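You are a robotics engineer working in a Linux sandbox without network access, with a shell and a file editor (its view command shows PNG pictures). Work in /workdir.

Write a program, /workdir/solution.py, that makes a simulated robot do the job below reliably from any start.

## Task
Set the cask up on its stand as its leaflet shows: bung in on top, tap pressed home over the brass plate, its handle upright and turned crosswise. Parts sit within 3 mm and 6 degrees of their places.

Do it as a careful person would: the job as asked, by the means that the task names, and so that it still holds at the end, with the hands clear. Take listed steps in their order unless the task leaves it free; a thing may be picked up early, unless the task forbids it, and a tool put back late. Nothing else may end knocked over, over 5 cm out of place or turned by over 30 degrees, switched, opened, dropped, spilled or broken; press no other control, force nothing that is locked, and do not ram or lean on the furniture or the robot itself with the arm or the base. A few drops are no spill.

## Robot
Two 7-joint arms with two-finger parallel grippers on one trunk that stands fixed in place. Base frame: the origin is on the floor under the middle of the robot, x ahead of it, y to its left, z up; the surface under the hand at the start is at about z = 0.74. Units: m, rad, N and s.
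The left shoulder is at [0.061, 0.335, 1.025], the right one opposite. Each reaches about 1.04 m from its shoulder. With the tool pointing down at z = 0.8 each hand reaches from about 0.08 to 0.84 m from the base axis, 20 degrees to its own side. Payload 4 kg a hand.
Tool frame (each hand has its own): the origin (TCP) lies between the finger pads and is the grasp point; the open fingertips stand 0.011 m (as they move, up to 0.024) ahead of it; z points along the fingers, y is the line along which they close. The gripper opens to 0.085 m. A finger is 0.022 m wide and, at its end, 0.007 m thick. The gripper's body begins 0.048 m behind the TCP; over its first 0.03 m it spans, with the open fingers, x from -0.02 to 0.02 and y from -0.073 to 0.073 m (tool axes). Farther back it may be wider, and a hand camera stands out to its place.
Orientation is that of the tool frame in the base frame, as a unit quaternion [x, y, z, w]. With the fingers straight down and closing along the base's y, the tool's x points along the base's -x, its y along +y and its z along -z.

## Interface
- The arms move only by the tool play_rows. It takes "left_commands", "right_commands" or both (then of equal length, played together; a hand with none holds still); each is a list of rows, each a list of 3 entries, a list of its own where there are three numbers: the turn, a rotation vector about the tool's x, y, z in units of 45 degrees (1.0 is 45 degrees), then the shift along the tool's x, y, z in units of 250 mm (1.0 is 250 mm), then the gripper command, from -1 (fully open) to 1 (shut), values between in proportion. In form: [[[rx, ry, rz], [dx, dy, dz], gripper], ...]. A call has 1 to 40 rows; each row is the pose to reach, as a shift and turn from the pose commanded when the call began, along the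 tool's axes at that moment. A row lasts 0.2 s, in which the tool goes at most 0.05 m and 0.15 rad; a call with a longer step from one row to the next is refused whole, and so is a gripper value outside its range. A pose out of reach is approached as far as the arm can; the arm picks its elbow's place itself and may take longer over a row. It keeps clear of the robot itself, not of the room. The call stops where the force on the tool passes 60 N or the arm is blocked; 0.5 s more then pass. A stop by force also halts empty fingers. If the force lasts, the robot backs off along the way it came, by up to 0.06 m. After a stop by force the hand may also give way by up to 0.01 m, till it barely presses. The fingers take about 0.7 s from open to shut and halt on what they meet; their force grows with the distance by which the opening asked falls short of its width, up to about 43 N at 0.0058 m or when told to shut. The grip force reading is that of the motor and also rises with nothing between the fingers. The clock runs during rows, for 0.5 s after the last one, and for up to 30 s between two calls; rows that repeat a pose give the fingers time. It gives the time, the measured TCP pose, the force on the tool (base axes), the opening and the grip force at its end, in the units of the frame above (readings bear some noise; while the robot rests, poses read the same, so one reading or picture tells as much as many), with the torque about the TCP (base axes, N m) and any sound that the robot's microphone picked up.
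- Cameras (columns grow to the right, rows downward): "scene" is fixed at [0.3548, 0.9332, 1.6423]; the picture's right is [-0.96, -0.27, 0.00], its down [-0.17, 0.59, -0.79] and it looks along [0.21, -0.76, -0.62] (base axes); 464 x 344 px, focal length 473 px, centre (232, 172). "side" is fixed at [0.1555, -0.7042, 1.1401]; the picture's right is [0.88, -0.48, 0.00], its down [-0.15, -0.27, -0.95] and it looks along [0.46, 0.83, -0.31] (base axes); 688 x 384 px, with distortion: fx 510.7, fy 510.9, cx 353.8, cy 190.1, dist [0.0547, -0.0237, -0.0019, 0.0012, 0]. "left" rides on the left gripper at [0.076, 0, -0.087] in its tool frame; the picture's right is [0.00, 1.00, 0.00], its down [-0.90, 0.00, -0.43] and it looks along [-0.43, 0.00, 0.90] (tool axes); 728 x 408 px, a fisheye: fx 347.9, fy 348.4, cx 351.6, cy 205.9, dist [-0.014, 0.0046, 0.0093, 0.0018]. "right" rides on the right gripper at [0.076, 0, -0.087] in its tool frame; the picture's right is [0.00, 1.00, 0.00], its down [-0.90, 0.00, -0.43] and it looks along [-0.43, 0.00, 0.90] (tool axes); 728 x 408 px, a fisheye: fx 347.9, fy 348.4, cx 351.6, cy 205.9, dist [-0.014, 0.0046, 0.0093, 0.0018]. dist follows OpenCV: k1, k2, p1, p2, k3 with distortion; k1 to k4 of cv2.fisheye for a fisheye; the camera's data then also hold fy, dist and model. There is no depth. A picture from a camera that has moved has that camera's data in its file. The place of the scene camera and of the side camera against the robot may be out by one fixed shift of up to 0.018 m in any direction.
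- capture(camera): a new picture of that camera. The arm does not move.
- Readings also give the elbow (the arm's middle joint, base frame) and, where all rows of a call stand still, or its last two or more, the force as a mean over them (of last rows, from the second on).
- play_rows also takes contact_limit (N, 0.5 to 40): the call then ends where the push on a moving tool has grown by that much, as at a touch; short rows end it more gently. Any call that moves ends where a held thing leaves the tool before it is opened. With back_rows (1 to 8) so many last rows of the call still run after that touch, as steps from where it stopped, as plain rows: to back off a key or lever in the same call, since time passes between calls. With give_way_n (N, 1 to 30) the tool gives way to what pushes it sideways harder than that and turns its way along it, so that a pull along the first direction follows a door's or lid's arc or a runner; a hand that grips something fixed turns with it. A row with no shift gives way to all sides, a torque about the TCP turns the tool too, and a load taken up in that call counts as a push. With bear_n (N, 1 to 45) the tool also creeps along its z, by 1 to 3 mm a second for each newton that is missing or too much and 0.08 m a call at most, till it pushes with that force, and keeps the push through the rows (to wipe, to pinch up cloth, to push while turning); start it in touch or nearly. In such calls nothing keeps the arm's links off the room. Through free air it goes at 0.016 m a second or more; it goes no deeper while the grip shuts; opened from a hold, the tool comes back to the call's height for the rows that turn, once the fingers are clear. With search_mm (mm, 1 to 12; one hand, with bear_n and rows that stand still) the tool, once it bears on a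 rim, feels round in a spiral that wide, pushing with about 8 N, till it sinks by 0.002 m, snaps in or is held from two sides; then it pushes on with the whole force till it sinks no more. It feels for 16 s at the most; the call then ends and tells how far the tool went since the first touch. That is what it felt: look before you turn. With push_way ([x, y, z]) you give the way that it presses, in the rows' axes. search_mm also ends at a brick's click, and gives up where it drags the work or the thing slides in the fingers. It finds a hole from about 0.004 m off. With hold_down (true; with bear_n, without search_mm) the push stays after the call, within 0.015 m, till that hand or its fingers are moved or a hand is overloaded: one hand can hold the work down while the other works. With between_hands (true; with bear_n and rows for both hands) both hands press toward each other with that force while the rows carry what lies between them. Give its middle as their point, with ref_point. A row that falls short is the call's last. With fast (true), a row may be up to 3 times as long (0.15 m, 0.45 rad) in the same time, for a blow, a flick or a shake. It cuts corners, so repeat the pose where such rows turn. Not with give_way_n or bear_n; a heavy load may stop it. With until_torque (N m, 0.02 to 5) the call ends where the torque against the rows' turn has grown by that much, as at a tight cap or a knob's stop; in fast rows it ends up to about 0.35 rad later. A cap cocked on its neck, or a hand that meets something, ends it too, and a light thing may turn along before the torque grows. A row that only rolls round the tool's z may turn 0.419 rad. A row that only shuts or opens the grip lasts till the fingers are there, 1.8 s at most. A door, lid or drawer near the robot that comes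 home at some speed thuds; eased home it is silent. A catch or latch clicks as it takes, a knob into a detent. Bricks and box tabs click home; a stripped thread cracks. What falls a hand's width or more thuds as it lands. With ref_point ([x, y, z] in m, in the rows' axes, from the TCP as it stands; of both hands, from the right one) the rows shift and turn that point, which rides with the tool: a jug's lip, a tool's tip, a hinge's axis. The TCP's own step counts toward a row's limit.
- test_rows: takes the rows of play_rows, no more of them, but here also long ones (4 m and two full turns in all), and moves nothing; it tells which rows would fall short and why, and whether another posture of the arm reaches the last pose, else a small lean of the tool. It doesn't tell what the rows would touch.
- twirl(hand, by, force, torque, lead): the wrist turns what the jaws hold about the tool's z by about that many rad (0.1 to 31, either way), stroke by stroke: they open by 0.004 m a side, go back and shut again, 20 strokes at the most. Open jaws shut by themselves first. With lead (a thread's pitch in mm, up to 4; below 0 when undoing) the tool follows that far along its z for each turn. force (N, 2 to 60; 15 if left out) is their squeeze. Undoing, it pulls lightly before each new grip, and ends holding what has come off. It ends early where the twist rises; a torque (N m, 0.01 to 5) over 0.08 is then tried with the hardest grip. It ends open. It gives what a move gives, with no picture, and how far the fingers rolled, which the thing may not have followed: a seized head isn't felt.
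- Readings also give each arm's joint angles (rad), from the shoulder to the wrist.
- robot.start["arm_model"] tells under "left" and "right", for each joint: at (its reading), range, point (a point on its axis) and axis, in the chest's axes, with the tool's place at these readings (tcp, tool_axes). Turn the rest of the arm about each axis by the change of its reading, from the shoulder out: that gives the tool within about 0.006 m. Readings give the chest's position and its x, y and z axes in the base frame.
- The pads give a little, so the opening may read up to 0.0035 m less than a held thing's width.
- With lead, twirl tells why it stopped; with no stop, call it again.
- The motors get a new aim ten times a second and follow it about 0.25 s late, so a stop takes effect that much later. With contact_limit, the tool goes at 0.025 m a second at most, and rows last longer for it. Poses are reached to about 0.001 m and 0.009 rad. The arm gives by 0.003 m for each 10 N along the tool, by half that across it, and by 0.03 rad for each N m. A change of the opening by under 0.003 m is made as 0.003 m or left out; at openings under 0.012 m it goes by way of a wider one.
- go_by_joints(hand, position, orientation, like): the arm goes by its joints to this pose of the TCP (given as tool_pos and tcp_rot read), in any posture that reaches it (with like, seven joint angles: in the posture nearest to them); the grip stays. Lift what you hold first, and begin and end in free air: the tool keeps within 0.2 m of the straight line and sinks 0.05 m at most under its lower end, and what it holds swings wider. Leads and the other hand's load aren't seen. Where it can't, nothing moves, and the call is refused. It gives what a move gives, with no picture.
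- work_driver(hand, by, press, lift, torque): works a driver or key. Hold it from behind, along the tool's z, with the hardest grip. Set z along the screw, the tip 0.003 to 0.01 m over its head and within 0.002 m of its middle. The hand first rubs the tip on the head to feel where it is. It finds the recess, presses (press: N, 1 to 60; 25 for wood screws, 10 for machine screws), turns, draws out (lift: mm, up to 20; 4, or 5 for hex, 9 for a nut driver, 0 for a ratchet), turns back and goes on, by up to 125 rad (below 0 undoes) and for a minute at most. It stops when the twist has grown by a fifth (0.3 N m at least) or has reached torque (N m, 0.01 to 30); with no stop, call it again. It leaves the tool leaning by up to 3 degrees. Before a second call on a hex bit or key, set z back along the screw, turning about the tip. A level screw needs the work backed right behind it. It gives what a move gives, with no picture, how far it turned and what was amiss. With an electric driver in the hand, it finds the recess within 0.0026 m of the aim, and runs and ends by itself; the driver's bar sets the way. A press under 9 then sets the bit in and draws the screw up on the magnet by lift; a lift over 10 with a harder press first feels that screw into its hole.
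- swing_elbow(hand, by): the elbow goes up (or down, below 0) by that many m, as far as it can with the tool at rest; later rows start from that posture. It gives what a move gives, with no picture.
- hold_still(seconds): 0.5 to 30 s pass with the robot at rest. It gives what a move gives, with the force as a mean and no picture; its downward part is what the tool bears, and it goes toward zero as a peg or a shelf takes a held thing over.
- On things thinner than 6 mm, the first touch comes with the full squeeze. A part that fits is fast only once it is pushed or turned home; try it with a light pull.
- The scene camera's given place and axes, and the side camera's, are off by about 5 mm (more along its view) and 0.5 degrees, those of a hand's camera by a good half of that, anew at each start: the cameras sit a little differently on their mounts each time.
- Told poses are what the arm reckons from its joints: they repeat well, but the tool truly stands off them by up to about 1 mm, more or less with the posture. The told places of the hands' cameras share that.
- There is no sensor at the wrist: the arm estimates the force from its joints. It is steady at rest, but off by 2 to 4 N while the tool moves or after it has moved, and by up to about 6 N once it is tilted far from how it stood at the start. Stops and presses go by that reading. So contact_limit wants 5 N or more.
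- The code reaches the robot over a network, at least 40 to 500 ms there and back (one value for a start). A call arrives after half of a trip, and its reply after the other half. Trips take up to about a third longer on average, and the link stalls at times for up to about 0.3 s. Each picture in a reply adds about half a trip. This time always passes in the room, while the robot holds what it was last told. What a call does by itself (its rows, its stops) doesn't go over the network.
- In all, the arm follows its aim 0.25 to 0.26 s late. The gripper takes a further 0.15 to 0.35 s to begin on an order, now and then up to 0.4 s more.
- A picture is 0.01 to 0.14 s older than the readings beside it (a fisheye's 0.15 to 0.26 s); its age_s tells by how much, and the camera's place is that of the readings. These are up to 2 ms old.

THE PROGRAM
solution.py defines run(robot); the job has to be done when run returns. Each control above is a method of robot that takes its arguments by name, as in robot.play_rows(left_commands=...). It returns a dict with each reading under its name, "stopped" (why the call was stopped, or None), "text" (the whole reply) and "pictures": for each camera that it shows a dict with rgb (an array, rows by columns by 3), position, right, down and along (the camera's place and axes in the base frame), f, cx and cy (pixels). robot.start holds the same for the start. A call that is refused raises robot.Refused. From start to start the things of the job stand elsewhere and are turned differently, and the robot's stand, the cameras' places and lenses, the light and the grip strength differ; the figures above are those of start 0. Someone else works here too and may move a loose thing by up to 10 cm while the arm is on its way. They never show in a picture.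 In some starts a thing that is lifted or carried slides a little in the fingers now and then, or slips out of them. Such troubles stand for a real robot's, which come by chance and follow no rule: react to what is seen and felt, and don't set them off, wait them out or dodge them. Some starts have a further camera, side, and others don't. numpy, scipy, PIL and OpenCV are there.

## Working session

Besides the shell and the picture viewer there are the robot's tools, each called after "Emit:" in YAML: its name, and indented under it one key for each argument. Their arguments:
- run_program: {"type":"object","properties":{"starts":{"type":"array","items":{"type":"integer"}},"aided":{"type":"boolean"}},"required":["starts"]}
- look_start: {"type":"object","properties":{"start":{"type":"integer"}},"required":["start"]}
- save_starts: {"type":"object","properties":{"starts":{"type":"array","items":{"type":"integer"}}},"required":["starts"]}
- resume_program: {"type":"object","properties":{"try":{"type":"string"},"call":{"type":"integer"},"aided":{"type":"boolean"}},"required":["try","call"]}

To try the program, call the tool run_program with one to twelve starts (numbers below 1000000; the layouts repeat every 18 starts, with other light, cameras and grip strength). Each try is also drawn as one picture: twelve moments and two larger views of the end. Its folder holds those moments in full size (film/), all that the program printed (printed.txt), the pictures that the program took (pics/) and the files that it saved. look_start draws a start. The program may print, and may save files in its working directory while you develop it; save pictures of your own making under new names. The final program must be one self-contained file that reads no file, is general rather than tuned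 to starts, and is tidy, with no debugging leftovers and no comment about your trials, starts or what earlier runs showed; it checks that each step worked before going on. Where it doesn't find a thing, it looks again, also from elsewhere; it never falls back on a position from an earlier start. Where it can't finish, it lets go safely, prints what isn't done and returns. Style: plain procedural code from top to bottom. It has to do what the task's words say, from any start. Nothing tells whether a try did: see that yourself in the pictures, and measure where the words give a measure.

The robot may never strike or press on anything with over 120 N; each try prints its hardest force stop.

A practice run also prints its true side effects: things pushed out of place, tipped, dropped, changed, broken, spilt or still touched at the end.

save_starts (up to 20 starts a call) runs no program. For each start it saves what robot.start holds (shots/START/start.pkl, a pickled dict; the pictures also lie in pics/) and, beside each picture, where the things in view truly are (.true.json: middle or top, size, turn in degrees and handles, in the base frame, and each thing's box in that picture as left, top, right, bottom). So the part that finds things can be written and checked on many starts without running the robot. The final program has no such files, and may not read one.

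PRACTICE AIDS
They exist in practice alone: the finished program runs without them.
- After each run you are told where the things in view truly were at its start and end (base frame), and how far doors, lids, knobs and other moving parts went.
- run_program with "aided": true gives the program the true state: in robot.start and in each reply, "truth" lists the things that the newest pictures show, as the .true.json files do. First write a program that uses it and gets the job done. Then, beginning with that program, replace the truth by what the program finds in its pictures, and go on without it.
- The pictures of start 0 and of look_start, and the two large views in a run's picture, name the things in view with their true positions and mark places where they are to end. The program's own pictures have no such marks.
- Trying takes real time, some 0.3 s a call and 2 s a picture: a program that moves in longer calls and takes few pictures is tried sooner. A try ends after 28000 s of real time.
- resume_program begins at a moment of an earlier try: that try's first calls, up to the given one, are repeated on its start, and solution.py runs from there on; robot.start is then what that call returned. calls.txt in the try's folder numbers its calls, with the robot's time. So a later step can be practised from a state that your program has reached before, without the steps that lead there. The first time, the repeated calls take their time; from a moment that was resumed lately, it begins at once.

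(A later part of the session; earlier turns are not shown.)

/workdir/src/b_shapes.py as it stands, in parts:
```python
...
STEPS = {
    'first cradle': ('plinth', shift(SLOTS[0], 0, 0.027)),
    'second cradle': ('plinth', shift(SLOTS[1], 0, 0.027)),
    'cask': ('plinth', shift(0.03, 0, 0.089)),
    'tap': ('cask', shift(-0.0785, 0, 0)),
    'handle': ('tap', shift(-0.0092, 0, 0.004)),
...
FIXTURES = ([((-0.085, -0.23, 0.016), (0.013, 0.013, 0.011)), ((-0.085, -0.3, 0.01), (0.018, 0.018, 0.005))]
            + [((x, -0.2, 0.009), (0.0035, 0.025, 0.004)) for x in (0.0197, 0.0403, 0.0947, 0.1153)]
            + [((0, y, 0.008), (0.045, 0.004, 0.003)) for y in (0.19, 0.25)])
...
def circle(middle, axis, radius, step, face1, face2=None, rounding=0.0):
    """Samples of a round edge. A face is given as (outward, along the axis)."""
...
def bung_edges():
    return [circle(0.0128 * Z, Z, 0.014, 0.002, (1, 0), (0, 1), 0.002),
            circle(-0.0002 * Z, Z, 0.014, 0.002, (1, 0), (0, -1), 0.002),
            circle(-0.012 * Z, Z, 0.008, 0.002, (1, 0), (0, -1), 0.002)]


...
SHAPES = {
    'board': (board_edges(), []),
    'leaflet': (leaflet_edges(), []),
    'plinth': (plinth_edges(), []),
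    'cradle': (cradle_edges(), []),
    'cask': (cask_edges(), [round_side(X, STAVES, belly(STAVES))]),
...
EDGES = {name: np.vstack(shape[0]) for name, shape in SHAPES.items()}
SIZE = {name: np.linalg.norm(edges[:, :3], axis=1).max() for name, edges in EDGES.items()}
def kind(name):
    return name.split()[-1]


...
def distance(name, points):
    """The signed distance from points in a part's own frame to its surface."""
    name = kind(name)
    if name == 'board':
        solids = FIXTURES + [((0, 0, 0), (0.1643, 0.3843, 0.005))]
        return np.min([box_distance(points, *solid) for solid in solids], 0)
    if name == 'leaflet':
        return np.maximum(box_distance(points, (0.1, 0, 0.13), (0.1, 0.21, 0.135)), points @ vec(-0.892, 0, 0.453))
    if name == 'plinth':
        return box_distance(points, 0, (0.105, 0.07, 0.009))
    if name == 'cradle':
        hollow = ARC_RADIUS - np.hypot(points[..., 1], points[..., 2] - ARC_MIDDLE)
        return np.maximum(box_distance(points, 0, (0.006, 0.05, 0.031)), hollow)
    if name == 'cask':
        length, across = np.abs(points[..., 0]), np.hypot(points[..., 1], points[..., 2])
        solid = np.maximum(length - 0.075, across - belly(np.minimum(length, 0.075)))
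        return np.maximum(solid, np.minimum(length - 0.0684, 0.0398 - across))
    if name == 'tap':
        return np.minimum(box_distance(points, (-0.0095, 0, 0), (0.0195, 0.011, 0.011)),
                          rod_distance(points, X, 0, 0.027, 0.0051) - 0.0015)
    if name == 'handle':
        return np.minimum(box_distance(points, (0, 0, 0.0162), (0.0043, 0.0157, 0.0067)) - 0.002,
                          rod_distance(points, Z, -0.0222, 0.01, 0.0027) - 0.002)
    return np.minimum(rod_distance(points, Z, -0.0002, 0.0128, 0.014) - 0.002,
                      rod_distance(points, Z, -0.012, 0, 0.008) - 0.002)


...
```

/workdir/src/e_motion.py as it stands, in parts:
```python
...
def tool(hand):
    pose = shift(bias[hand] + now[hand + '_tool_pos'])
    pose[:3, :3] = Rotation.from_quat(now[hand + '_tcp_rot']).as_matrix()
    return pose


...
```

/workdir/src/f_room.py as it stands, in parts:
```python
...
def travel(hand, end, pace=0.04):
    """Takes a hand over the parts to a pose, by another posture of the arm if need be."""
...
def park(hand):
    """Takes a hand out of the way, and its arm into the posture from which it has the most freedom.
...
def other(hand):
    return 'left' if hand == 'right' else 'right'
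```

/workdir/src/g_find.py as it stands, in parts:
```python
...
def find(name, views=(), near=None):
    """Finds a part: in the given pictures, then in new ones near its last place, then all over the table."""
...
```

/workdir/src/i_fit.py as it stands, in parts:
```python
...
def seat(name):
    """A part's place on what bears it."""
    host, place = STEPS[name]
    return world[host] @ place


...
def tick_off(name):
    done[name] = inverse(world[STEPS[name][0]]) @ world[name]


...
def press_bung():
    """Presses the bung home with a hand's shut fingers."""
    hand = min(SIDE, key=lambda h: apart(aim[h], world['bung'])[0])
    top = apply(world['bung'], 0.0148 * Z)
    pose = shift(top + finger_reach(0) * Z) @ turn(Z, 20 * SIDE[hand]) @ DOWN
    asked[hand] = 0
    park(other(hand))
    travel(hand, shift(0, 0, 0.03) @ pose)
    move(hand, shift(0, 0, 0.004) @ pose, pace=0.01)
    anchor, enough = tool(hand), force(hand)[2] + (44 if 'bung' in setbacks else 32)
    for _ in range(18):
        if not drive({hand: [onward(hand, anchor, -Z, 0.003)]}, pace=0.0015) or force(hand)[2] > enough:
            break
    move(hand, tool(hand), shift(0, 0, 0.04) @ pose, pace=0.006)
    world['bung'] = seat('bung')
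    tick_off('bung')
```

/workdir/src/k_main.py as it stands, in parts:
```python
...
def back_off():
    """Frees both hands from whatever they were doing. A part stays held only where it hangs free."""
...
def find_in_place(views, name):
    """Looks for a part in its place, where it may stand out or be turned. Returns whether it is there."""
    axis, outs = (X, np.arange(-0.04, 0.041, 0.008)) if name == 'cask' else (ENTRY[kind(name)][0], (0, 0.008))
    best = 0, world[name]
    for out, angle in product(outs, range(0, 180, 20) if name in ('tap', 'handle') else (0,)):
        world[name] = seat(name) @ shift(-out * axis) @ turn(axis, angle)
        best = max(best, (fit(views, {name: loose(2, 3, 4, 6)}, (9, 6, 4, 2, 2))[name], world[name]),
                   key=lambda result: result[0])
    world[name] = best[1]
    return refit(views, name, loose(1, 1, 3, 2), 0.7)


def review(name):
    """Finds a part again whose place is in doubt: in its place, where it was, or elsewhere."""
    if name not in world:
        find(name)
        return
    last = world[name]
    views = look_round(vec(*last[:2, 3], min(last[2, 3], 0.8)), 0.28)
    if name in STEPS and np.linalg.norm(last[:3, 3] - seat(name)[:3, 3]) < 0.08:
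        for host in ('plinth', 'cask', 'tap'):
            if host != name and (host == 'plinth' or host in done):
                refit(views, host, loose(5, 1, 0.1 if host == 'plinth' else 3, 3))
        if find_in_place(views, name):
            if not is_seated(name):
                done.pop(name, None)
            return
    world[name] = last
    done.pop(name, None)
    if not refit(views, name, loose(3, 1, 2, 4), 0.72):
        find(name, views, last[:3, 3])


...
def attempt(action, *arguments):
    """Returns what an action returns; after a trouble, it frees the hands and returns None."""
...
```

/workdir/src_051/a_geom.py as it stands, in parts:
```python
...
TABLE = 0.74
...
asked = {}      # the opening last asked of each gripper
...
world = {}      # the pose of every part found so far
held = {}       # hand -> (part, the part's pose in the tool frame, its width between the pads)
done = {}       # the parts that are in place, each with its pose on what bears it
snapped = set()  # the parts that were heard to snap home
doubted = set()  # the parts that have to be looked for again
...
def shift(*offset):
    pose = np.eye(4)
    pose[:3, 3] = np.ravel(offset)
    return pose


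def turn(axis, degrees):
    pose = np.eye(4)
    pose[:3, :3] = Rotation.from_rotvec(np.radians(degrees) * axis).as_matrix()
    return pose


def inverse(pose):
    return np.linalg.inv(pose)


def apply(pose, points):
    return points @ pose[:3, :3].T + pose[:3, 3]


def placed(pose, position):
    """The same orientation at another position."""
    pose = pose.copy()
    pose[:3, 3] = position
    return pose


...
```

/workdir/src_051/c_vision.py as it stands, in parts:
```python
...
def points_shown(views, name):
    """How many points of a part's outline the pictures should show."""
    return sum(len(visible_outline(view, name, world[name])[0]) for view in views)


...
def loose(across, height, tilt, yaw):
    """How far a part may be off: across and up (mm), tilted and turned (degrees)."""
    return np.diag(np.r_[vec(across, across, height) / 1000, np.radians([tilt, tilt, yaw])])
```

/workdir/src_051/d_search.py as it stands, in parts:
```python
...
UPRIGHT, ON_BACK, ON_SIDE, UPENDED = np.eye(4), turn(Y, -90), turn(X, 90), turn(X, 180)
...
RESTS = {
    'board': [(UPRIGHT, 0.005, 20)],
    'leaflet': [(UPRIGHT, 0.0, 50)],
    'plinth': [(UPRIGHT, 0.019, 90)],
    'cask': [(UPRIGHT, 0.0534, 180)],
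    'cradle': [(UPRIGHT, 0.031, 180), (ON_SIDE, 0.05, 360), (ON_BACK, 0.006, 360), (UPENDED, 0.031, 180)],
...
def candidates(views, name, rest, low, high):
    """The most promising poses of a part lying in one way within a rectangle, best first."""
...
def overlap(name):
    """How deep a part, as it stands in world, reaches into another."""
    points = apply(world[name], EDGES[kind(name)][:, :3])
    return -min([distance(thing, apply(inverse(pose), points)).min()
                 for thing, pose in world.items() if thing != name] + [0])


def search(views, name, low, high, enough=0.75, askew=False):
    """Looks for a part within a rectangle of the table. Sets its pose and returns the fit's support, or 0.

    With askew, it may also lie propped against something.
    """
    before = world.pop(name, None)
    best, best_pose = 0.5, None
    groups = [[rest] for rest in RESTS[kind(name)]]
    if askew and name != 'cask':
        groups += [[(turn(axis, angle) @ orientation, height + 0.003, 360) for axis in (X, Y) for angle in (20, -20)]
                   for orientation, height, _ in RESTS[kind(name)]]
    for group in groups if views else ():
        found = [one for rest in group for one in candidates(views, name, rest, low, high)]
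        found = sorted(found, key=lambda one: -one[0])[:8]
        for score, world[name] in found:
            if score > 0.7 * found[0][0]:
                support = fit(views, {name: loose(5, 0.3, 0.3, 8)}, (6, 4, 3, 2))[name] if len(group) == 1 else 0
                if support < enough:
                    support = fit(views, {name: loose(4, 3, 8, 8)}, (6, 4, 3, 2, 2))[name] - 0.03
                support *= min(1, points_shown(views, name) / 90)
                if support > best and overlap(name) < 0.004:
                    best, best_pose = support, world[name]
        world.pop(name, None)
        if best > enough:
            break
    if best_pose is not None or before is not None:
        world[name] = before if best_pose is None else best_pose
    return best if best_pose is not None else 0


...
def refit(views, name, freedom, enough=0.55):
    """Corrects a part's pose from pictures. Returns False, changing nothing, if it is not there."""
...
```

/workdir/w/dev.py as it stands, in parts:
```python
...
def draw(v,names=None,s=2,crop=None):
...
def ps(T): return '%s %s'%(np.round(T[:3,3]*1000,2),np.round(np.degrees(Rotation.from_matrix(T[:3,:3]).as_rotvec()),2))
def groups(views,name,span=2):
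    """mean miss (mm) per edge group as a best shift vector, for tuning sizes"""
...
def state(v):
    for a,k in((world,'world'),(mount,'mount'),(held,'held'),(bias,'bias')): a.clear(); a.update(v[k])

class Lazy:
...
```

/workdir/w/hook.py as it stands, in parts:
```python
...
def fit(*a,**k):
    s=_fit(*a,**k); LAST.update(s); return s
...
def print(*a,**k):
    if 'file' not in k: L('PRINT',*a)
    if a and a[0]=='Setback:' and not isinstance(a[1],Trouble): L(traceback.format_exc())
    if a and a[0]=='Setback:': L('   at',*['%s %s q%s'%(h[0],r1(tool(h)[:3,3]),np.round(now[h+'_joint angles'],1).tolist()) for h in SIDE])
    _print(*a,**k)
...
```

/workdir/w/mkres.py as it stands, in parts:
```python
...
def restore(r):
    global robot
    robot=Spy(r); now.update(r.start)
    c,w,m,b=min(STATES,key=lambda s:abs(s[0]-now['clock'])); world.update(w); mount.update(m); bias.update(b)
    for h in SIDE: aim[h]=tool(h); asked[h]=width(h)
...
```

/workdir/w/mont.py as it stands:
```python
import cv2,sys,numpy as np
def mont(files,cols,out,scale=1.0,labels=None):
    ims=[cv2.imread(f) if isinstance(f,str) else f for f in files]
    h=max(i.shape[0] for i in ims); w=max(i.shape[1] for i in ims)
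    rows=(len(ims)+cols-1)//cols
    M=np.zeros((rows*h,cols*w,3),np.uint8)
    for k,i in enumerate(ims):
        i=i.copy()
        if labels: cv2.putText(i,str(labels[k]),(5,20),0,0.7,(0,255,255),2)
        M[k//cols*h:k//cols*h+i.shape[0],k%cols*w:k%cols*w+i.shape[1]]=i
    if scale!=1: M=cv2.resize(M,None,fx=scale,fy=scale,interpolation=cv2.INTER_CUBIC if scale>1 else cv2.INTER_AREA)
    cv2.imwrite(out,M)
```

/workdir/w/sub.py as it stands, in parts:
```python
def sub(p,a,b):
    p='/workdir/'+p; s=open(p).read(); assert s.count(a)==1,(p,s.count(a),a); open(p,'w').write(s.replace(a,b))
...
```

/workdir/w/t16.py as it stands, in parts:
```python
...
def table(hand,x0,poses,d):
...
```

```bash
cd /workdir; ls runs | tail -12; grep -n -i "bung" runs/054_start53/log.txt | cut -c1-220 | head -80
```

```text
053_start28
053_start50
054_start46
054_start47
054_start48
054_start49
054_start51
054_start52
054_start53
054_start54
054_start62
054_start63
18:70   search bung: 0.95 (11 views, 8s)
170:546 plan bung 2s left open 48 hold [0.0, -0.0, 27.2] pick yaw 105 [0.0, -0.0] goal yaw 15 [0.8, -0.1]
172:555   refit bung v[55] True 1.00 d [-0.7, 0.6, -0.2] [0.0, 0.1, 0.0] err [0.6, 1.0, -0.0] tilt 0
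173:558   refit bung v[55, 56] True 0.98 d [0.0, 0.2, -0.1] [0.1, -0.1, -0.0] err [0.6, 1.2, -0.1] tilt 0
181:593   refit bung v[57, 58, 59] False 0.18 d [0.0, 0.0, 0.0] [0.0, 0.0, 0.0] err [72.4, 35.2, 129.7] tilt 180
182:593   search bung: 0.91 (3 views, 1s)
191:593 plan bung 6s right open 48 hold [3.6, -0.0, 26.9] pick yaw -181 [-6.3, 4.9] goal yaw 0 [0.8, -10.1]
193:602   refit bung v[60] True 0.82 d [0.4, 0.4, -0.1] [0.1, -0.0, 0.2] err [2.6, -0.6, -10.5] tilt 180
194:606   refit bung v[60, 61] True 0.71 d [-0.2, 0.0, -0.3] [0.0, 0.0, 0.0] err [2.4, -0.5, -10.8] tilt 180
202:641   refit bung v[62, 63, 64] False 0.18 d [0.0, 0.0, 0.0] [0.0, 0.0, 0.0] err [1.7, 12.3, 98.5] tilt 180
203:641   search bung: 0.90 (3 views, 1s)
208:641 plan bung 4s right open 48 hold [3.6, -0.0, 26.9] pick yaw -180 [-4.3, 10.7] goal yaw 0 [0.8, -10.1]
210:649   refit bung v[65] True 0.82 d [0.9, 0.6, -0.1] [0.2, 0.1, -0.1] err [2.0, -0.2, -11.0] tilt 180
211:652   refit bung v[65, 66] True 0.77 d [-0.4, -0.1, -0.6] [0.1, -0.0, -0.0] err [1.7, -0.3, -11.6] tilt 180
225:700   refit bung v[69] False 0.55 d [0.0, 0.0, 0.0] [0.0, 0.0, 0.0] err [1.4, 0.4, -0.0] tilt 180
226:700 PRINT Setback: the bung is not where it was
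231:725   refit bung v[70, 71, 72] False 0.69 d [0.0, 0.0, 0.0] [0.0, 0.0, 0.0] err [1.4, 0.4, -0.0] tilt 180
232:725   search bung: 0.94 (3 views, 1s)
249:725 plan bung 6s right open 48 hold [-2.6, 2.6, 26.9] pick yaw -45 [-8.1, -6.8] goal yaw 0 [0.7, -10.2]
251:737   refit bung v[73] True 0.85 d [-0.1, 0.3, -0.0] [0.0, -0.0, -0.0] err [1.1, 0.9, -11.3] tilt 180
252:740   refit bung v[73, 74] True 0.80 d [0.1, -0.2, -0.4] [0.1, -0.0, -0.0] err [1.2, 0.7, -11.6] tilt 180
263:791   refit bung v[78, 79] True 0.61 d [-0.7, -0.5, 0.7] [0.1, -0.1, -0.0] err [1.4, 0.7, -13.0] tilt 179
264:791 SEATED bung B [559, 151] y-90 | cask[29, 1, 848] y-90 t90 tap[-49, 0, 848] y-90 t90 hand[-58, 0, 852] y-91 t0 bung[28, -1, 916] y101 t179
305:910 PRINT Not done: bung, last check
306:910 PRINT 910 s robot, 927 s real, done 5 setbacks ['bung', 'bung', 'bung', 'bung', 'bung', 'bung', 'bung', 'bung', 'bung', 'bung', 'bung', 'bung', 'bung', 'bung']
```

```bash
cd /workdir; sed -n 168,306p runs/054_start53/log.txt | grep -v "reach " | cut -c1-200 | head -100
```

```text
546 plan bung 2s left open 48 hold [0.0, -0.0, 27.2] pick yaw 105 [0.0, -0.0] goal yaw 15 [0.8, -0.1]
555   refit bung v[55] True 1.00 d [-0.7, 0.6, -0.2] [0.0, 0.1, 0.0] err [0.6, 1.0, -0.0] tilt 0
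558   refit bung v[55, 56] True 0.98 d [0.0, 0.2, -0.1] [0.1, -0.1, -0.0] err [0.6, 1.2, -0.1] tilt 0
562     !! 357 ['stopped in row 8 (left hand): the held thing left the tool; the commanded pose is now the measured one']
565 PRINT Setback: the left arm was stopped: stopped in row 8 (left hand): the held thing left the tool; the commanded pose is now the measured one
565    at r [450.4, -328.9, 1060.6] q[-0.5, 0.3, -0.7, 1.6, 0.2, 1.4, 1.7] l [577.3, -13.8, 921.9] q[0.3, 1.0, -0.7, 0.9, 0.6, 1.4, 1.0]
593   refit bung v[57, 58, 59] False 0.18 d [0.0, 0.0, 0.0] [0.0, 0.0, 0.0] err [72.4, 35.2, 129.7] tilt 180
593   search bung: 0.91 (3 views, 1s)
593 plan bung 6s right open 48 hold [3.6, -0.0, 26.9] pick yaw -181 [-6.3, 4.9] goal yaw 0 [0.8, -10.1]
602   refit bung v[60] True 0.82 d [0.4, 0.4, -0.1] [0.1, -0.0, 0.2] err [2.6, -0.6, -10.5] tilt 180
606   refit bung v[60, 61] True 0.71 d [-0.2, 0.0, -0.3] [0.0, 0.0, 0.0] err [2.4, -0.5, -10.8] tilt 180
611     !! 386 ['stopped in row 5 (right hand): the held thing left the tool; the commanded pose is now the measured one']
614 PRINT Setback: the right arm was stopped: stopped in row 5 (right hand): the held thing left the tool; the commanded pose is now the measured one
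614    at r [518.5, -50.7, 890.4] q[0.4, 0.8, -0.3, 1.3, 0.2, 1.2, -0.4] l [450.1, 429.8, 1060.0] q[-0.9, 0.4, -0.9, 1.5, 0.3, 1.4, 1.9]
641   refit bung v[62, 63, 64] False 0.18 d [0.0, 0.0, 0.0] [0.0, 0.0, 0.0] err [1.7, 12.3, 98.5] tilt 180
641   search bung: 0.90 (3 views, 1s)
641 plan bung 4s right open 48 hold [3.6, -0.0, 26.9] pick yaw -180 [-4.3, 10.7] goal yaw 0 [0.8, -10.1]
649   refit bung v[65] True 0.82 d [0.9, 0.6, -0.1] [0.2, 0.1, -0.1] err [2.0, -0.2, -11.0] tilt 180
652   refit bung v[65, 66] True 0.77 d [-0.4, -0.1, -0.6] [0.1, -0.0, -0.0] err [1.7, -0.3, -11.6] tilt 180
666   joints right [0.2, 0.7, -0.6, 1.0, 0.4, 1.5, 1.2]
671   refit cask v[67] True 0.98 d [0.2, 0.0, -0.2] [-0.1, -0.1, -0.0] err [1.0, 0.9, 0.2] tilt 90
671   grip v[67] 0.40 0s w 31.6 d [-5.0, -0.0, 1.9] [0.0, -11.0, -0.0] err [2.9, 0.6, -12.9] tilt 177
671     !! 424 ['right hand out of reach, approached as far as the arm can: row 4 (row 4: joint 4 at its end (1 is at the shoulder); short by 0.012 m and 0.035 rad)']
674 PRINT Setback: the right arm was stopped: a pose is out of reach
674    at r [575.3, 108.7, 1037.7] q[0.7, 1.1, -0.7, 0.1, 0.7, 1.9, 2.4] l [449.9, 429.9, 1060.0] q[-0.9, 0.4, -0.9, 1.5, 0.3, 1.4, 1.9]
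684   grip v[68] 0.47 0s w 31.6 d [5.0, 0.3, -6.8] [0.0, 0.7, 0.0] err [2.3, 3.4, -6.6] tilt 168
694   advance right gone 8.4 of 12.0 lag [0.3, 0.0, -4.0] F [2.2, 0.2, 4.3] moved [0.1, 0.4, -8.4]
700   refit bung v[69] False 0.55 d [0.0, 0.0, 0.0] [0.0, 0.0, 0.0] err [1.4, 0.4, -0.0] tilt 180
700 PRINT Setback: the bung is not where it was
700    at r [498.6, 8.6, 834.9] q[0.5, 0.8, -0.4, 1.4, 0.3, 1.0, -0.1] l [450.0, 429.8, 1060.0] q[-0.9, 0.4, -0.9, 1.5, 0.3, 1.4, 1.9]
725   refit bung v[70, 71, 72] False 0.69 d [0.0, 0.0, 0.0] [0.0, 0.0, 0.0] err [1.4, 0.4, -0.0] tilt 180
725   search bung: 0.94 (3 views, 1s)
725 plan bung 6s right open 48 hold [-2.6, 2.6, 26.9] pick yaw -45 [-8.1, -6.8] goal yaw 0 [0.7, -10.2]
737   refit bung v[73] True 0.85 d [-0.1, 0.3, -0.0] [0.0, -0.0, -0.0] err [1.1, 0.9, -11.3] tilt 180
740   refit bung v[73, 74] True 0.80 d [0.1, -0.2, -0.4] [0.1, -0.0, -0.0] err [1.2, 0.7, -11.6] tilt 180
752   refit cask v[75] True 0.99 d [-0.3, -0.2, 0.1] [-0.0, 0.0, 0.0] err [0.8, 0.8, 0.2] tilt 90
752   grip v[75] 0.58 0s w 31.1 d [0.1, -0.1, 6.3] [0.0, 0.7, -0.0] err [1.3, 0.8, -13.7] tilt 179
762   refit cask v[75, 76] True 0.96 d [0.2, 0.1, -0.1] [-0.0, 0.1, -0.0] err [0.9, 0.9, 0.2] tilt 90
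764   refit cask v[77] True 0.97 d [0.3, 0.7, -0.1] [-0.0, 0.0, -0.0] err [1.2, 1.6, 0.1] tilt 90
764   grip v[76, 77] 0.50 1s w 31.1 d [0.4, 0.1, -1.6] [-0.0, -1.5, 0.0] err [1.5, 0.7, -11.7] tilt 179
776   advance right gone 16.2 of 20.0 lag [0.3, 0.0, -4.3] F [1.0, 0.9, 5.6] moved [0.1, 0.8, -16.2]
791   refit plinth v[78, 79] True 0.91 d [0.2, -0.3, 0.0] [-0.0, -0.0, -0.3] err [1.0, 0.2, -0.1] tilt 0
791   refit cask v[78, 79] True 0.98 d [0.5, -0.0, 0.1] [-0.0, -0.2, 0.1] err [1.4, -0.1, 0.3] tilt 90
791   refit bung v[78, 79] True 0.61 d [-0.7, -0.5, 0.7] [0.1, -0.1, -0.0] err [1.4, 0.7, -13.0] tilt 179
791 SEATED bung B [559, 151] y-90 | cask[29, 1, 848] y-90 t90 tap[-49, 0, 848] y-90 t90 hand[-58, 0, 852] y-91 t0 bung[28, -1, 916] y101 t179
800    at r [449.0, -330.2, 1061.2] q[-0.6, 0.3, -0.9, 1.6, 0.2, 1.4, 1.7] l [588.5, 149.7, 954.0] q[-0.1, 0.8, -0.9, 1.2, 0.7, 1.4, 2.0]
806   joints left [-0.9, 0.4, -0.9, 1.5, 0.3, 1.4, 1.9]
812    at r [449.1, -330.0, 1061.2] q[-0.6, 0.3, -0.9, 1.6, 0.2, 1.4, 1.7] l [588.3, 150.1, 954.1] q[0.0, 0.7, -0.7, 1.2, 0.4, 1.3, 2.2]
818   joints left [-0.6, 0.3, -0.5, 1.6, 0.1, 1.4, 2.0]
824    at r [449.1, -330.0, 1061.1] q[-0.6, 0.3, -0.9, 1.6, 0.2, 1.4, 1.7] l [588.1, 149.3, 954.1] q[0.0, 0.7, -0.7, 1.2, 0.4, 1.3, 2.2]
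830   joints left [-0.6, 0.3, -0.5, 1.5, 0.1, 1.4, 2.0]
836    at r [449.0, -330.0, 1061.2] q[-0.6, 0.3, -0.9, 1.6, 0.2, 1.4, 1.7] l [588.6, 149.9, 954.3] q[0.0, 0.7, -0.6, 1.2, 0.4, 1.3, 2.2]
841   joints left [-0.6, 0.3, -0.5, 1.6, 0.1, 1.3, 2.0]
847    at r [449.0, -330.0, 1061.2] q[-0.6, 0.3, -0.9, 1.6, 0.2, 1.4, 1.7] l [588.7, 149.3, 954.0] q[0.0, 0.7, -0.7, 1.2, 0.4, 1.3, 2.2]
852   joints left [-0.6, 0.3, -0.5, 1.6, 0.1, 1.4, 2.0]
858    at r [449.1, -330.0, 1061.2] q[-0.6, 0.3, -0.9, 1.6, 0.2, 1.4, 1.7] l [588.2, 149.6, 954.3] q[0.0, 0.7, -0.7, 1.2, 0.4, 1.3, 2.2]
864   joints left [-0.6, 0.3, -0.5, 1.6, 0.1, 1.4, 2.0]
870    at r [449.1, -330.0, 1061.2] q[-0.6, 0.3, -0.9, 1.6, 0.2, 1.4, 1.7] l [588.5, 149.9, 954.2] q[0.0, 0.7, -0.6, 1.2, 0.4, 1.3, 2.2]
875   joints left [-0.6, 0.3, -0.5, 1.6, 0.1, 1.4, 2.0]
881    at r [449.1, -330.0, 1061.2] q[-0.6, 0.3, -0.9, 1.6, 0.2, 1.4, 1.7] l [588.6, 149.4, 954.3] q[0.0, 0.8, -0.7, 1.2, 0.4, 1.3, 2.2]
887   joints left [-0.6, 0.3, -0.5, 1.6, 0.1, 1.4, 2.0]
892    at r [449.1, -330.0, 1061.1] q[-0.6, 0.3, -0.9, 1.6, 0.2, 1.4, 1.7] l [588.4, 149.1, 954.1] q[0.0, 0.7, -0.7, 1.2, 0.4, 1.3, 2.2]
898   joints left [-0.6, 0.3, -0.5, 1.6, 0.1, 1.4, 2.0]
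904    at r [449.1, -330.0, 1061.2] q[-0.6, 0.3, -0.9, 1.6, 0.2, 1.4, 1.7] l [588.2, 149.6, 954.1] q[0.0, 0.7, -0.6, 1.2, 0.4, 1.3, 2.2]
909   joints left [-0.6, 0.3, -0.5, 1.6, 0.1, 1.3, 2.0]
910 PRINT Not done: bung, last check
910 PRINT 910 s robot, 927 s real, done 5 setbacks ['bung', 'bung', 'bung', 'bung', 'bung', 'bung', 'bung', 'bung', 'bung', 'bung', 'bung', 'bung', 'bung', 'bung']
```

```bash
cd /workdir; cat > w/t32.py <<'EOF'
exec(open('/workdir/w/dev.py').read())
R=Lazy('054_start53')
ims=[]
for ids in ((57,58,59),(62,63,64),(70,71,72)):
    V=[R[i] for i in ids]; state(R[ids[-1]+1]); held.clear()
    up=world['bung']
    s0=fit(V,{'bung':loose(3,0.3,0.3,1)},(4,3,2,2))['bung']; up=world['bung']
    a=[draw(v,['bung'],s=3,crop=('bung',40)) for v in V]
    res=[]
    for rest in RESTS['bung']:
        world.pop('bung',None)
        best=(0,None)
        for sc,p in candidates(V,'bung',rest,up[:3,3]-0.03,up[:3,3]+0.03):
            world['bung']=p
            s=fit(V,{'bung':loose(5,0.3,0.3,8)},(6,4,3,2))['bung']
            if s>best[0]: best=(s,world['bung'],sc,points_shown(V,'bung'))
        res.append(best)
    print(ids,'upright refit %.2f'%s0,ps(up),[('%.2f'%b[0],b[2:] ) for b in res])
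    world['bung']=res[3][1]; print(ps(world['bung']))
    b=[draw(v,['bung'],s=3,crop=('bung',40)) for v in V]
    ims.append(np.hstack(a+b))
cv2.imwrite('w/m1.png',np.vstack(ims))
EOF
python3 w/t32.py
```

```text
(57, 58, 59) upright refit 0.92 [507.19 -49.97 754.55] [-6.41 -5.14 -0.41] [('0.68', (np.float64(0.7035261707988981), 167)), ('0.55', (np.float64(0.5211303595394504), 197)), ('0.62', (np.float64(0.7045596995596998), 202)), ('0.78', (np.float64(0.7522573917310759), 228))]
[506.04 -49.09 765.14] [180.   0.  -0.]
(62, 63, 64) upright refit 0.92 [517.18 -65.81 754.01] [-4.34  0.68 -0.01] [('0.68', (np.float64(0.7012121212121213), 165)), ('0.57', (np.float64(0.4634444998081362), 204)), ('0.57', (np.float64(0.5772983822983823), 207)), ('0.82', (np.float64(0.7392180918496709), 230))]
[517.36 -65.14 765.17] [179.98   0.02  -0.02]
(70, 71, 72) upright refit 0.98 [500.27  10.58 753.68] [-1.02  0.28 -0.03] [('0.68', (np.float64(0.7219834710743802), 165)), ('0.47', (np.float64(0.559105800014891), 203)), ('0.56', (np.float64(0.6131922592448908), 220)), ('0.86', (np.float64(0.7756100478468899), 230))]
[500.37  10.65 765.33] [179.95   0.     0.  ]
```

View /workdir/w/m1.png

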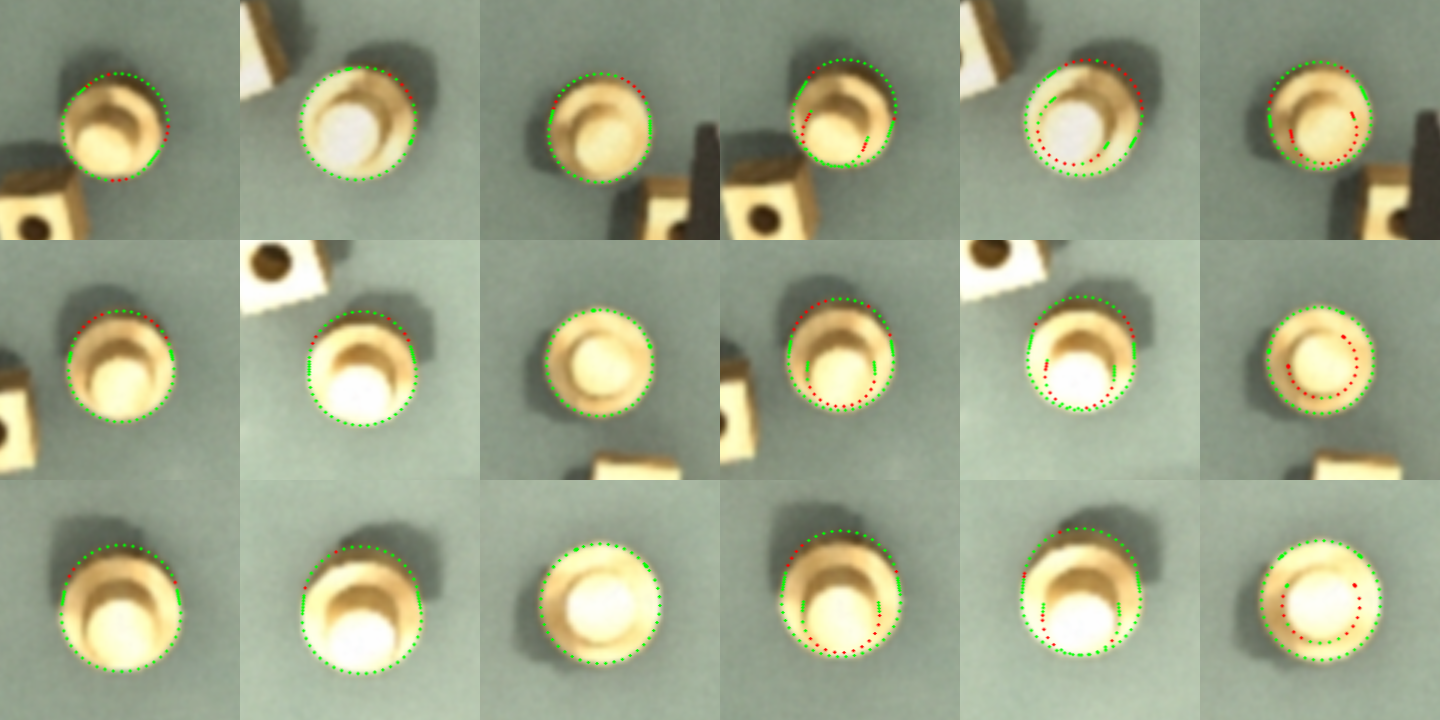

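```bash
cd /workdir; cp -r src src_054; cat > w/t33.py <<'EOF'
exec(open('/workdir/w/dev.py').read())
R=Lazy('054_start53')
base=bung_edges()
def setm(extra):
    SHAPES['bung']=(base+extra,SHAPES['bung'][1]); EDGES['bung']=np.vstack(base+extra)
VV=[]
for ids in ((57,58,59),(62,63,64),(70,71,72),(60,61),(65,66),(73,74)):
    V=[R[i] for i in ids]; state(R[ids[-1]+1] if len(ids)==3 else V[-1]); held.clear()
    p=world['bung'][:3,3].copy(); p[2]=0.765
    VV.append((V,p,dict(world)))
for label,extra in (('plain',[]),('base',[circle(-0.0022*Z,Z,0.01,0.002,(0,-1))]),('base+end',[circle(-0.0022*Z,Z,0.01,0.002,(0,-1)),circle(-0.0135*Z,Z,0.009,0.002,(1,-0.3))])):
    setm(extra); out=[]
    for V,p,W in VV:
        world.clear(); world.update(W)
        world['bung']=placed(UPENDED,p); s=fit(V,{'bung':loose(5,0.3,0.3,8)},(6,4,3,2))['bung']
        if label!='plain' and V is VV[2][0]: groups(V,'bung')
        world['bung']=placed(UPRIGHT,p); s2=fit(V,{'bung':loose(5,0.3,0.3,8)},(6,4,3,2))['bung']
        out.append('%.2f/%.2f'%(s,s2))
    print(label,out)
EOF
python3 w/t33.py; grep -l "bung v" runs/05*/log.txt | head -0; grep -h "refit bung" runs/05[1-4]*/log.txt | awk '{for(i=1;i<=NF;i++) if($i=="True"||$i=="False"){print $i,$(i+1),$NF}}' | sort | uniq -c | sort -k3,3n | awk '{printf "%s:%s:%s(t%s) ",$1,$2,$3,$4}'
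```

```text
plain ['0.78/0.68', '0.82/0.68', '0.86/0.68', '0.92/0.49', '0.89/0.44', '0.95/0.40']
   e [-0.  -0.  12.8] n 50 dxyz,dr [ 0.11  0.06  0.05 -0.2 ] rms 0.47
   e [-0.  -0.  -0.2] n 78 dxyz,dr [-0.01 -0.05 -0.16  0.19] rms 0.14
   e [  0.  -0. -12.] n 32 dxyz,dr [ 0.03  0.76 -0.27  0.41] rms 1.31
   e [ 0.   0.  -2.2] n 46 dxyz,dr [-0.18 -0.29  0.43  0.13] rms 0.69
   s (np.float64(0.0065), np.float64(0.016)) n 36 dxyz,dr [-0.   -0.12  0.   -0.06] rms 0.33
   s (np.float64(-0.0075), np.float64(0.01)) n 22 dxyz,dr [ 0.04 -0.2   0.    0.2 ] rms 0.81
base ['0.79/0.68', '0.82/0.68', '0.85/0.68', '0.82/0.49', '0.77/0.44', '0.84/0.40']
   e [-0.  -0.  12.8] n 49 dxyz,dr [ 0.1   0.06  0.15 -0.21] rms 0.64
   e [-0.  -0.  -0.2] n 78 dxyz,dr [-0.07 -0.12 -0.14  0.19] rms 0.13
   e [  0.  -0. -12.] n 34 dxyz,dr [ 0.05  0.8  -0.21  0.4 ] rms 1.34
   e [ 0.   0.  -2.2] n 45 dxyz,dr [-0.22 -0.34  0.44  0.14] rms 0.65
   e [ -0.   -0.  -13.5] n 55 dxyz,dr [-0.12 -0.17 -0.27 -0.53] rms 0.19
   s (np.float64(0.0065), np.float64(0.016)) n 36 dxyz,dr [-0.05 -0.17  0.   -0.06] rms 0.32
   s (np.float64(-0.0075), np.float64(0.01)) n 23 dxyz,dr [-0.04 -0.29  0.    0.18] rms 0.84
base+end ['0.81/0.68', '0.83/0.68', '0.87/0.68', '0.71/0.48', '0.69/0.41', '0.80/0.38']
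1:False:0.07(t74) 1:False:0.10(t90) 1:False:0.12(t90) 2:False:0.18(t180) 1:False:0.20(t0) 1:False:0.22(t90) 1:True:0.44(t1) 1:False:0.55(t180) 1:True:0.57(t0) 1:True:0.61(t0) 1:True:0.61(t179) 1:True:0.65(t90) 1:True:0.66(t2) 1:True:0.67(t90) 1:False:0.69(t180) 1:True:0.70(t0) 1:True:0.71(t180) 1:True:0.71(t2) 1:True:0.72(t1) 2:True:0.74(t1) 1:True:0.75(t0) 1:True:0.75(t1) 1:True:0.75(t2) 1:True:0.76(t0) 1:True:0.76(t90) 1:True:0.77(t0) 1:True:0.77(t1) 1:True:0.77(t180) 1:True:0.77(t2) 1:True:0.78(t0) 1:True:0.78(t1) 1:True:0.79(t1) 1:True:0.79(t2) 1:True:0.80(t0) 1:True:0.80(t180) 2:True:0.80(t1) 2:True:0.80(t2) 3:True:0.81(t0) 1:True:0.82(t2) 1:True:0.82(t4) 2:True:0.82(t180) 3:True:0.82(t0) 3:True:0.83(t0) 6:True:0.83(t1) 1:True:0.84(t74) 2:True:0.84(t0) 1:True:0.85(t1) 1:True:0.85(t180) 1:True:0.85(t3) 4:True:0.85(t0) 1:True:0.86(t0) 1:True:0.86(t1) 1:True:0.86(t2) 1:True:0.86(t74) 5:True:0.87(t0) 1:True:0.88(t0) 1:True:0.88(t90) 2:True:0.88(t2) 1:True:0.89(t90) 7:True:0.89(t0) 1:True:0.90(t0) 2:True:0.90(t90) 8:True:0.91(t0) 7:True:0.92(t0) 7:True:0.93(t0) 1:True:0.94(t90) 6:True:0.94(t0) 1:True:0.95(t1) 2:True:0.95(t90) 15:True:0.95(t0) 10:True:0.96(t0) 5:True:0.97(t0) 7:True:0.98(t0) 4:True:0.99(t0) 22:True:1.00(t0) 
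```

```bash
cd /workdir; cat > w/p1.py <<'EOF'
exec(open('/workdir/w/sub.py').read())
sub('src/b_shapes.py',"solids = FIXTURES + [((0, 0, 0), (0.1643, 0.3843, 0.005))]","solids = FIXTURES + [((0, 0, -0.02), (0.1643, 0.3843, 0.025))]")
sub('src/d_search.py','''    """How deep a part, as it stands in world, reaches into another."""
    points = apply(world[name], EDGES[kind(name)][:, :3])
    return -min([distance(thing, apply(inverse(pose), points)).min()
                 for thing, pose in world.items() if thing != name] + [0])''','''    """How deep a part, as it stands in world, reaches into another or into the table."""
    points = apply(world[name], EDGES[kind(name)][:, :3])
    clearances = [distance(thing, apply(inverse(pose), points)).min() for thing, pose in world.items() if thing != name]
    return -min(clearances + [points[:, 2].min() - TABLE if name in STEPS else 0])''')
EOF
python3 w/p1.py; cat > w/t34.py <<'EOF'
exec(open('/workdir/w/dev.py').read())
keep=dict(RESTS)
for run in sys.argv[1:]:
    R=Lazy(run); V=[R[i] for i in range(11)]; state(R[11]); W=dict(world)
    out=[]
    for name in ('first cradle','second cradle','tap','handle','bung'):
        if name not in W: continue
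        r=[]
        for rest in keep[kind(name)]:
            world.clear(); world.update(W); RESTS[kind(name)]=[rest]
            p=W[name][:3,3]
            r.append('%.2f'%search(V,name,p-0.012,p+0.012))
        out.append(name[:3]+' '+' '.join(r))
    print(run,' | '.join(out),flush=True)
EOF
(python3 w/t34.py 054_start46 054_start47 054_start48 054_start49 054_start51 & python3 w/t34.py 054_start52 054_start53 054_start54 054_start62 054_start63; wait) 2>&1 | tail -12
```

```text
054_start52 fir 0.92 0.00 0.00 0.52 | sec 0.90 0.00 0.00 0.61 | tap 0.92 0.82 0.00 | han 0.93 0.00 0.00 0.00 0.00 | bun 0.92 0.69 0.74 0.72
054_start46 fir 0.95 0.00 0.00 0.00 | sec 0.96 0.00 0.00 0.68 | tap 0.94 0.83 0.00 | han 0.95 0.00 0.00 0.00 0.00 | bun 0.94 0.76 0.85 0.77
054_start53 fir 0.95 0.00 0.00 0.50 | sec 0.96 0.00 0.00 0.67 | tap 0.93 0.83 0.00 | han 0.98 0.00 0.51 0.54 0.55 | bun 0.95 0.84 0.83 0.69
054_start47 fir 0.97 0.00 0.00 0.00 | sec 0.96 0.00 0.00 0.67 | tap 0.93 0.83 0.00 | han 0.97 0.00 0.57 0.57 0.58 | bun 0.90 0.80 0.77 0.66
054_start48 fir 0.93 0.00 0.00 0.00 | sec 0.95 0.00 0.00 0.64 | tap 0.91 0.81 0.00 | han 0.92 0.00 0.00 0.00 0.00 | bun 0.93 0.57 0.73 0.75
054_start54 fir 0.91 0.00 0.00 0.00 | sec 0.93 0.00 0.00 0.65 | tap 0.91 0.81 0.00 | han 0.92 0.00 0.00 0.00 0.00 | bun 0.88 0.77 0.84 0.64
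054_start49 fir 0.96 0.00 0.00 0.52 | sec 0.95 0.00 0.00 0.69 | tap 0.93 0.83 0.00 | han 0.97 0.00 0.00 0.58 0.54 | bun 0.96 0.77 0.82 0.72
054_start62 fir 0.93 0.00 0.00 0.00 | sec 0.95 0.00 0.00 0.67 | tap 0.92 0.81 0.00 | han 0.97 0.00 0.00 0.00 0.00 | bun 0.92 0.83 0.86 0.70
054_start63 fir 0.91 0.00 0.00 0.00 | sec 0.94 0.00 0.00 0.66 | tap 0.93 0.83 0.00 | han 0.96 0.00 0.00 0.00 0.00 | bun 0.84 0.72 0.76 0.61
054_start51 fir 0.94 0.00 0.00 0.55 | sec 0.94 0.00 0.00 0.66 | tap 0.92 0.81 0.00 | han 0.97 0.00 0.00 0.00 0.00 | bun 0.92 0.76 0.87 0.73
```

```bash
cd /workdir; cat > w/p2.py <<'EOF'
exec(open('/workdir/w/sub.py').read())
sub('src/d_search.py','''    for group in groups if views else ():
        found = [one''','''    for group in groups if views else ():
        if best > (0.9 if len(group) == 1 else enough):
            break
        found = [one''')
sub('src/d_search.py','''        world.pop(name, None)
        if best > enough:
            break
    if best_pose''','''        world.pop(name, None)
    if best_pose''')
sub('src/k_main.py','''    world[name] = last
    done.pop(name, None)
    if not refit(views, name, loose(3, 1, 2, 4), 0.72):
        find(name, views, last[:3, 3])''','''    done.pop(name, None)
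    if SIZE[kind(name)] < 0.08 and search(views, name, last[:3, 3] - 0.03, last[:3, 3] + 0.03) > 0.8:
        return
    world[name] = last
    if not refit(views, name, loose(3, 1, 2, 4), 0.72) or overlap(name) > 0.004:
        find(name, views, last[:3, 3])''')
sub('src/k_main.py','''    best = 0, world[name]
    for out, angle in product(outs, range(0, 180, 20) if name in ('tap', 'handle') else (0,)):
        world[name] = seat(name) @ shift(-out * axis) @ turn(axis, angle)
        best''','''    best = 0, world[name]
    for out, angle in product(outs, range(0, 180, 20) if name in ('tap', 'handle') else (0,)):
        world[name] = seat(name) @ shift(-out * axis) @ turn(axis, angle)
        best''')
sub('src/i_fit.py','''    asked[hand] = 0
    park(other(hand))
    travel(hand, shift(0, 0, 0.03) @ pose)''','''    asked[hand] = 0
    doubted.add('bung')
    park(other(hand))
    travel(hand, shift(0, 0, 0.03) @ pose)''')
sub('src/i_fit.py','''    world['bung'] = seat('bung')
    tick_off('bung')''','''    world['bung'] = seat('bung')
    doubted.discard('bung')
    tick_off('bung')''')
EOF
python3 w/p2.py; python3 - <<'EOF'
exec(open('/workdir/w/dev.py').read())
print({k:round(v,3) for k,v in SIZE.items()})
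R=Lazy('054_start53')
for ids in ((57,58,59),(62,63,64),(70,71,72)):
    V=[R[i] for i in ids]; state(R[ids[-1]+1]); held.clear(); p=world['bung'][:3,3].copy()
    t=time.time(); s=search(V,'bung',p-(0.24,0.17,0),p+(0.24,0.17,0)); print('%.2f'%s,ps(world['bung']),'%.0fs'%(time.time()-t))
    ims=[]
    for rest in RESTS['bung']:
        t=time.time(); pl=choose_grasp if 0 else None
EOF
grep -h "search" runs/05[0-4]*/log.txt | grep -v "11 views\|2 views" | sed 's/^[0-9]* *//' | sort | uniq -c | sort -k3,3 | head -70
```

```text
{'board': np.float64(0.414), 'leaflet': np.float64(0.359), 'plinth': np.float64(0.126), 'cradle': np.float64(0.059), 'cask': np.float64(0.087), 'tap': np.float64(0.032), 'handle': np.float64(0.028), 'bung': np.float64(0.019)}
0.77 [506.04 -49.09 765.14] [180.   0.  -0.] 9s
0.82 [517.37 -65.14 765.17] [179.98   0.02  -0.02] 8s
0.86 [500.38  10.65 765.33] [179.96  -0.     0.  ] 9s
      1 search bung: 0.82 (3 views, 1s)
      1 search bung: 0.88 (3 views, 5s)
      1 search bung: 0.89 (3 views, 3s)
      1 search bung: 0.90 (3 views, 1s)
      1 search bung: 0.91 (3 views, 1s)
      1 search bung: 0.91 (3 views, 5s)
      1 search bung: 0.94 (3 views, 1s)
      1 search bung: 0.96 (10 views, 6s)
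      1 search cask: 0.97 (10 views, 2s)
      1 search first cradle: 0.00 (3 views, 24s)
      1 search first cradle: 0.68 (3 views, 6s)
      1 search first cradle: 0.96 (10 views, 1s)
      1 search first cradle: 0.96 (3 views, 0s)
      1 search first cradle: 0.97 (3 views, 1s)
      1 search handle: 0.00 (3 views, 0s)
      1 search handle: 0.00 (3 views, 23s)
      1 search handle: 0.00 (3 views, 24s)
      1 search handle: 0.00 (3 views, 9s)
      1 search handle: 0.51 (3 views, 4s)
      1 search handle: 0.53 (3 views, 12s)
      1 search handle: 0.54 (3 views, 10s)
      1 search handle: 0.60 (3 views, 16s)
      1 search handle: 0.61 (3 views, 15s)
      1 search handle: 0.62 (3 views, 16s)
      1 search handle: 0.62 (3 views, 19s)
      1 search handle: 0.69 (3 views, 16s)
      1 search handle: 0.71 (3 views, 14s)
      1 search handle: 0.81 (3 views, 5s)
      1 search handle: 0.82 (3 views, 6s)
      1 search handle: 0.92 (3 views, 6s)
      1 search handle: 0.93 (3 views, 14s)
      1 search handle: 0.93 (3 views, 2s)
      1 search handle: 0.97 (10 views, 7s)
      2 search handle: 0.00 (3 views, 11s)
      2 search handle: 0.00 (3 views, 19s)
      2 search handle: 0.00 (3 views, 20s)
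      2 search handle: 0.00 (3 views, 5s)
      2 search handle: 0.00 (3 views, 8s)
      2 search handle: 0.53 (3 views, 11s)
      2 search handle: 0.54 (3 views, 12s)
      3 search handle: 0.00 (3 views, 10s)
      4 search handle: 0.00 (3 views, 4s)
      6 search handle: 0.00 (0 views, 0s)
      7 search handle: 0.00 (3 views, 6s)
      7 search handle: 0.00 (3 views, 7s)
      1 search leaflet: 0.87 (10 views, 6s)
      1 search second cradle: 0.65 (3 views, 9s)
      1 search second cradle: 0.84 (3 views, 1s)
      1 search second cradle: 0.94 (3 views, 2s)
      1 search second cradle: 0.95 (3 views, 2s)
      1 search second cradle: 0.97 (10 views, 0s)
      1 search second cradle: 0.98 (3 views, 2s)
      2 search second cradle: 0.97 (3 views, 2s)
      1 search tap: 0.93 (10 views, 1s)
      1 search tap: 0.93 (3 views, 5s)
      1 search tap: 0.94 (3 views, 6s)
```

```bash
cd /workdir; cat w/mkres.py; cat w/mk.sh; sed -n 355,362p runs/054_start53/calls.txt | cut -c1-150
```

```text
"""mkres.py RUN n [RUN n ...]: restore(r) for several starts, told apart by the right hand's place"""
import sys,pickle,glob,numpy as np
print('STATES=[]; array=np.array')
for run,n in zip(sys.argv[1::2],sys.argv[2::2]):
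    d=pickle.load(open(glob.glob('/workdir/runs/%s*/v%03d.pkl'%(run,int(n)))[0],'rb'))
    print('STATES.append((%r,%s))'%(d['clock'],','.join('{%s}'%', '.join('%r: array(%r)'%(a,b.tolist()) for a,b in d[k].items()) for k in('world','mount','bias'))))
print('''
def restore(r):
    global robot
    robot=Spy(r); now.update(r.start)
    c,w,m,b=min(STATES,key=lambda s:abs(s[0]-now['clock'])); world.update(w); mount.update(m); bias.update(b)
    for h in SIDE: aim[h]=tool(h); asked[h]=width(h)
def go_on(r):
    for _ in range(20):
        try:
            if next_step(): print('finished'); break
        except (Trouble, r.Refused) as trouble:
            print('Trying again:', trouble); setbacks.append(due()); back_off()
            if setbacks.count(due())>3: break
''')
#!/bin/bash
cd /workdir; cat src/[a-y]_*.py "$@" > solution.py; python3 -c "import ast;ast.parse(open('solution.py').read())"
355 562.4 s play_rows
356 562.8 s test_rows
357 565.3 s play_rows
358 566.9 s play_rows
359 568.9 s play_rows
360 570.6 s play_rows
361 574.6 s play_rows
362 575.0 s test_rows
```

```bash
cd /workdir; python3 w/mkres.py 054_start53 56 > w/res.py; cat >> w/res.py <<'EOF'
def run(r):
    restore(r)
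    for n in STEPS:
        if n!='bung': tick_off(n)
    snapped.add('tap'); doubted.add('bung'); asked['left']=0
    world['bung']=placed(world['bung'],tool('left')[:3,3]-0.027*Z)
    back_off()
    for _ in range(25):
        if attempt(next_step) or len(setbacks)>13: break
    print(done.keys(),setbacks)
EOF
w/mk.sh w/hook.py w/res.py
```

```text
(no output)
```

Emit:
resume_program:
  try: "054_start53"
  call: 357
  aided: true

```text
start 53: the program ran to its end; ended at 851 s after 178 calls; force stops 0; side effects: none; picture: runs/055_start53/film.png
truly, at the start (base frame, m): cask cradle middle [0.589, -0.05, 0.781], turned -90.0 degrees; cask cradle middle [0.664, -0.05, 0.781], turned -90.0 degrees; small oak cask middle [0.559, 0.37, 0.803], turned -90.0 degrees; tap handle middle [0.494, -0.227, 0.775], turned 125.0 degrees; wooden bung middle [0.545, -0.129, 0.765], turned 125.0 degrees; wooden cask tap middle [0.47, -0.01, 0.761], turned -90.0 degrees; cask plinth middle [0.559, 0.15, 0.759], turned -90.0 degrees; cask work board middle [0.559, 0.15, 0.756], turned -90.0 degrees; cask leaflet middle [0.852, 0.051, 0.873], turned -92.0 degrees
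truly, at the end (base frame, m): cask cradle middle [0.549, 0.151, 0.786], turned -90.0 degrees; cask cradle middle [0.629, 0.152, 0.786], turned -90.0 degrees; small oak cask middle [0.589, 0.152, 0.848], turned -90.0 degrees; tap handle middle [0.502, 0.151, 0.852], turned -91.0 degrees; wooden bung middle [0.589, 0.151, 0.902], turned 79.0 degrees; wooden cask tap middle [0.511, 0.151, 0.848], turned -90.0 degrees; cask plinth middle [0.559, 0.151, 0.759], turned -90.0 degrees; cask work board middle [0.559, 0.15, 0.756], turned -90.0 degrees; cask leaflet middle [0.852, 0.051, 0.873], turned -92.0 degrees
dict_keys(['first cradle', 'second cradle', 'cask', 'tap', 'handle', 'bung']) ['bung', 'bung']
```

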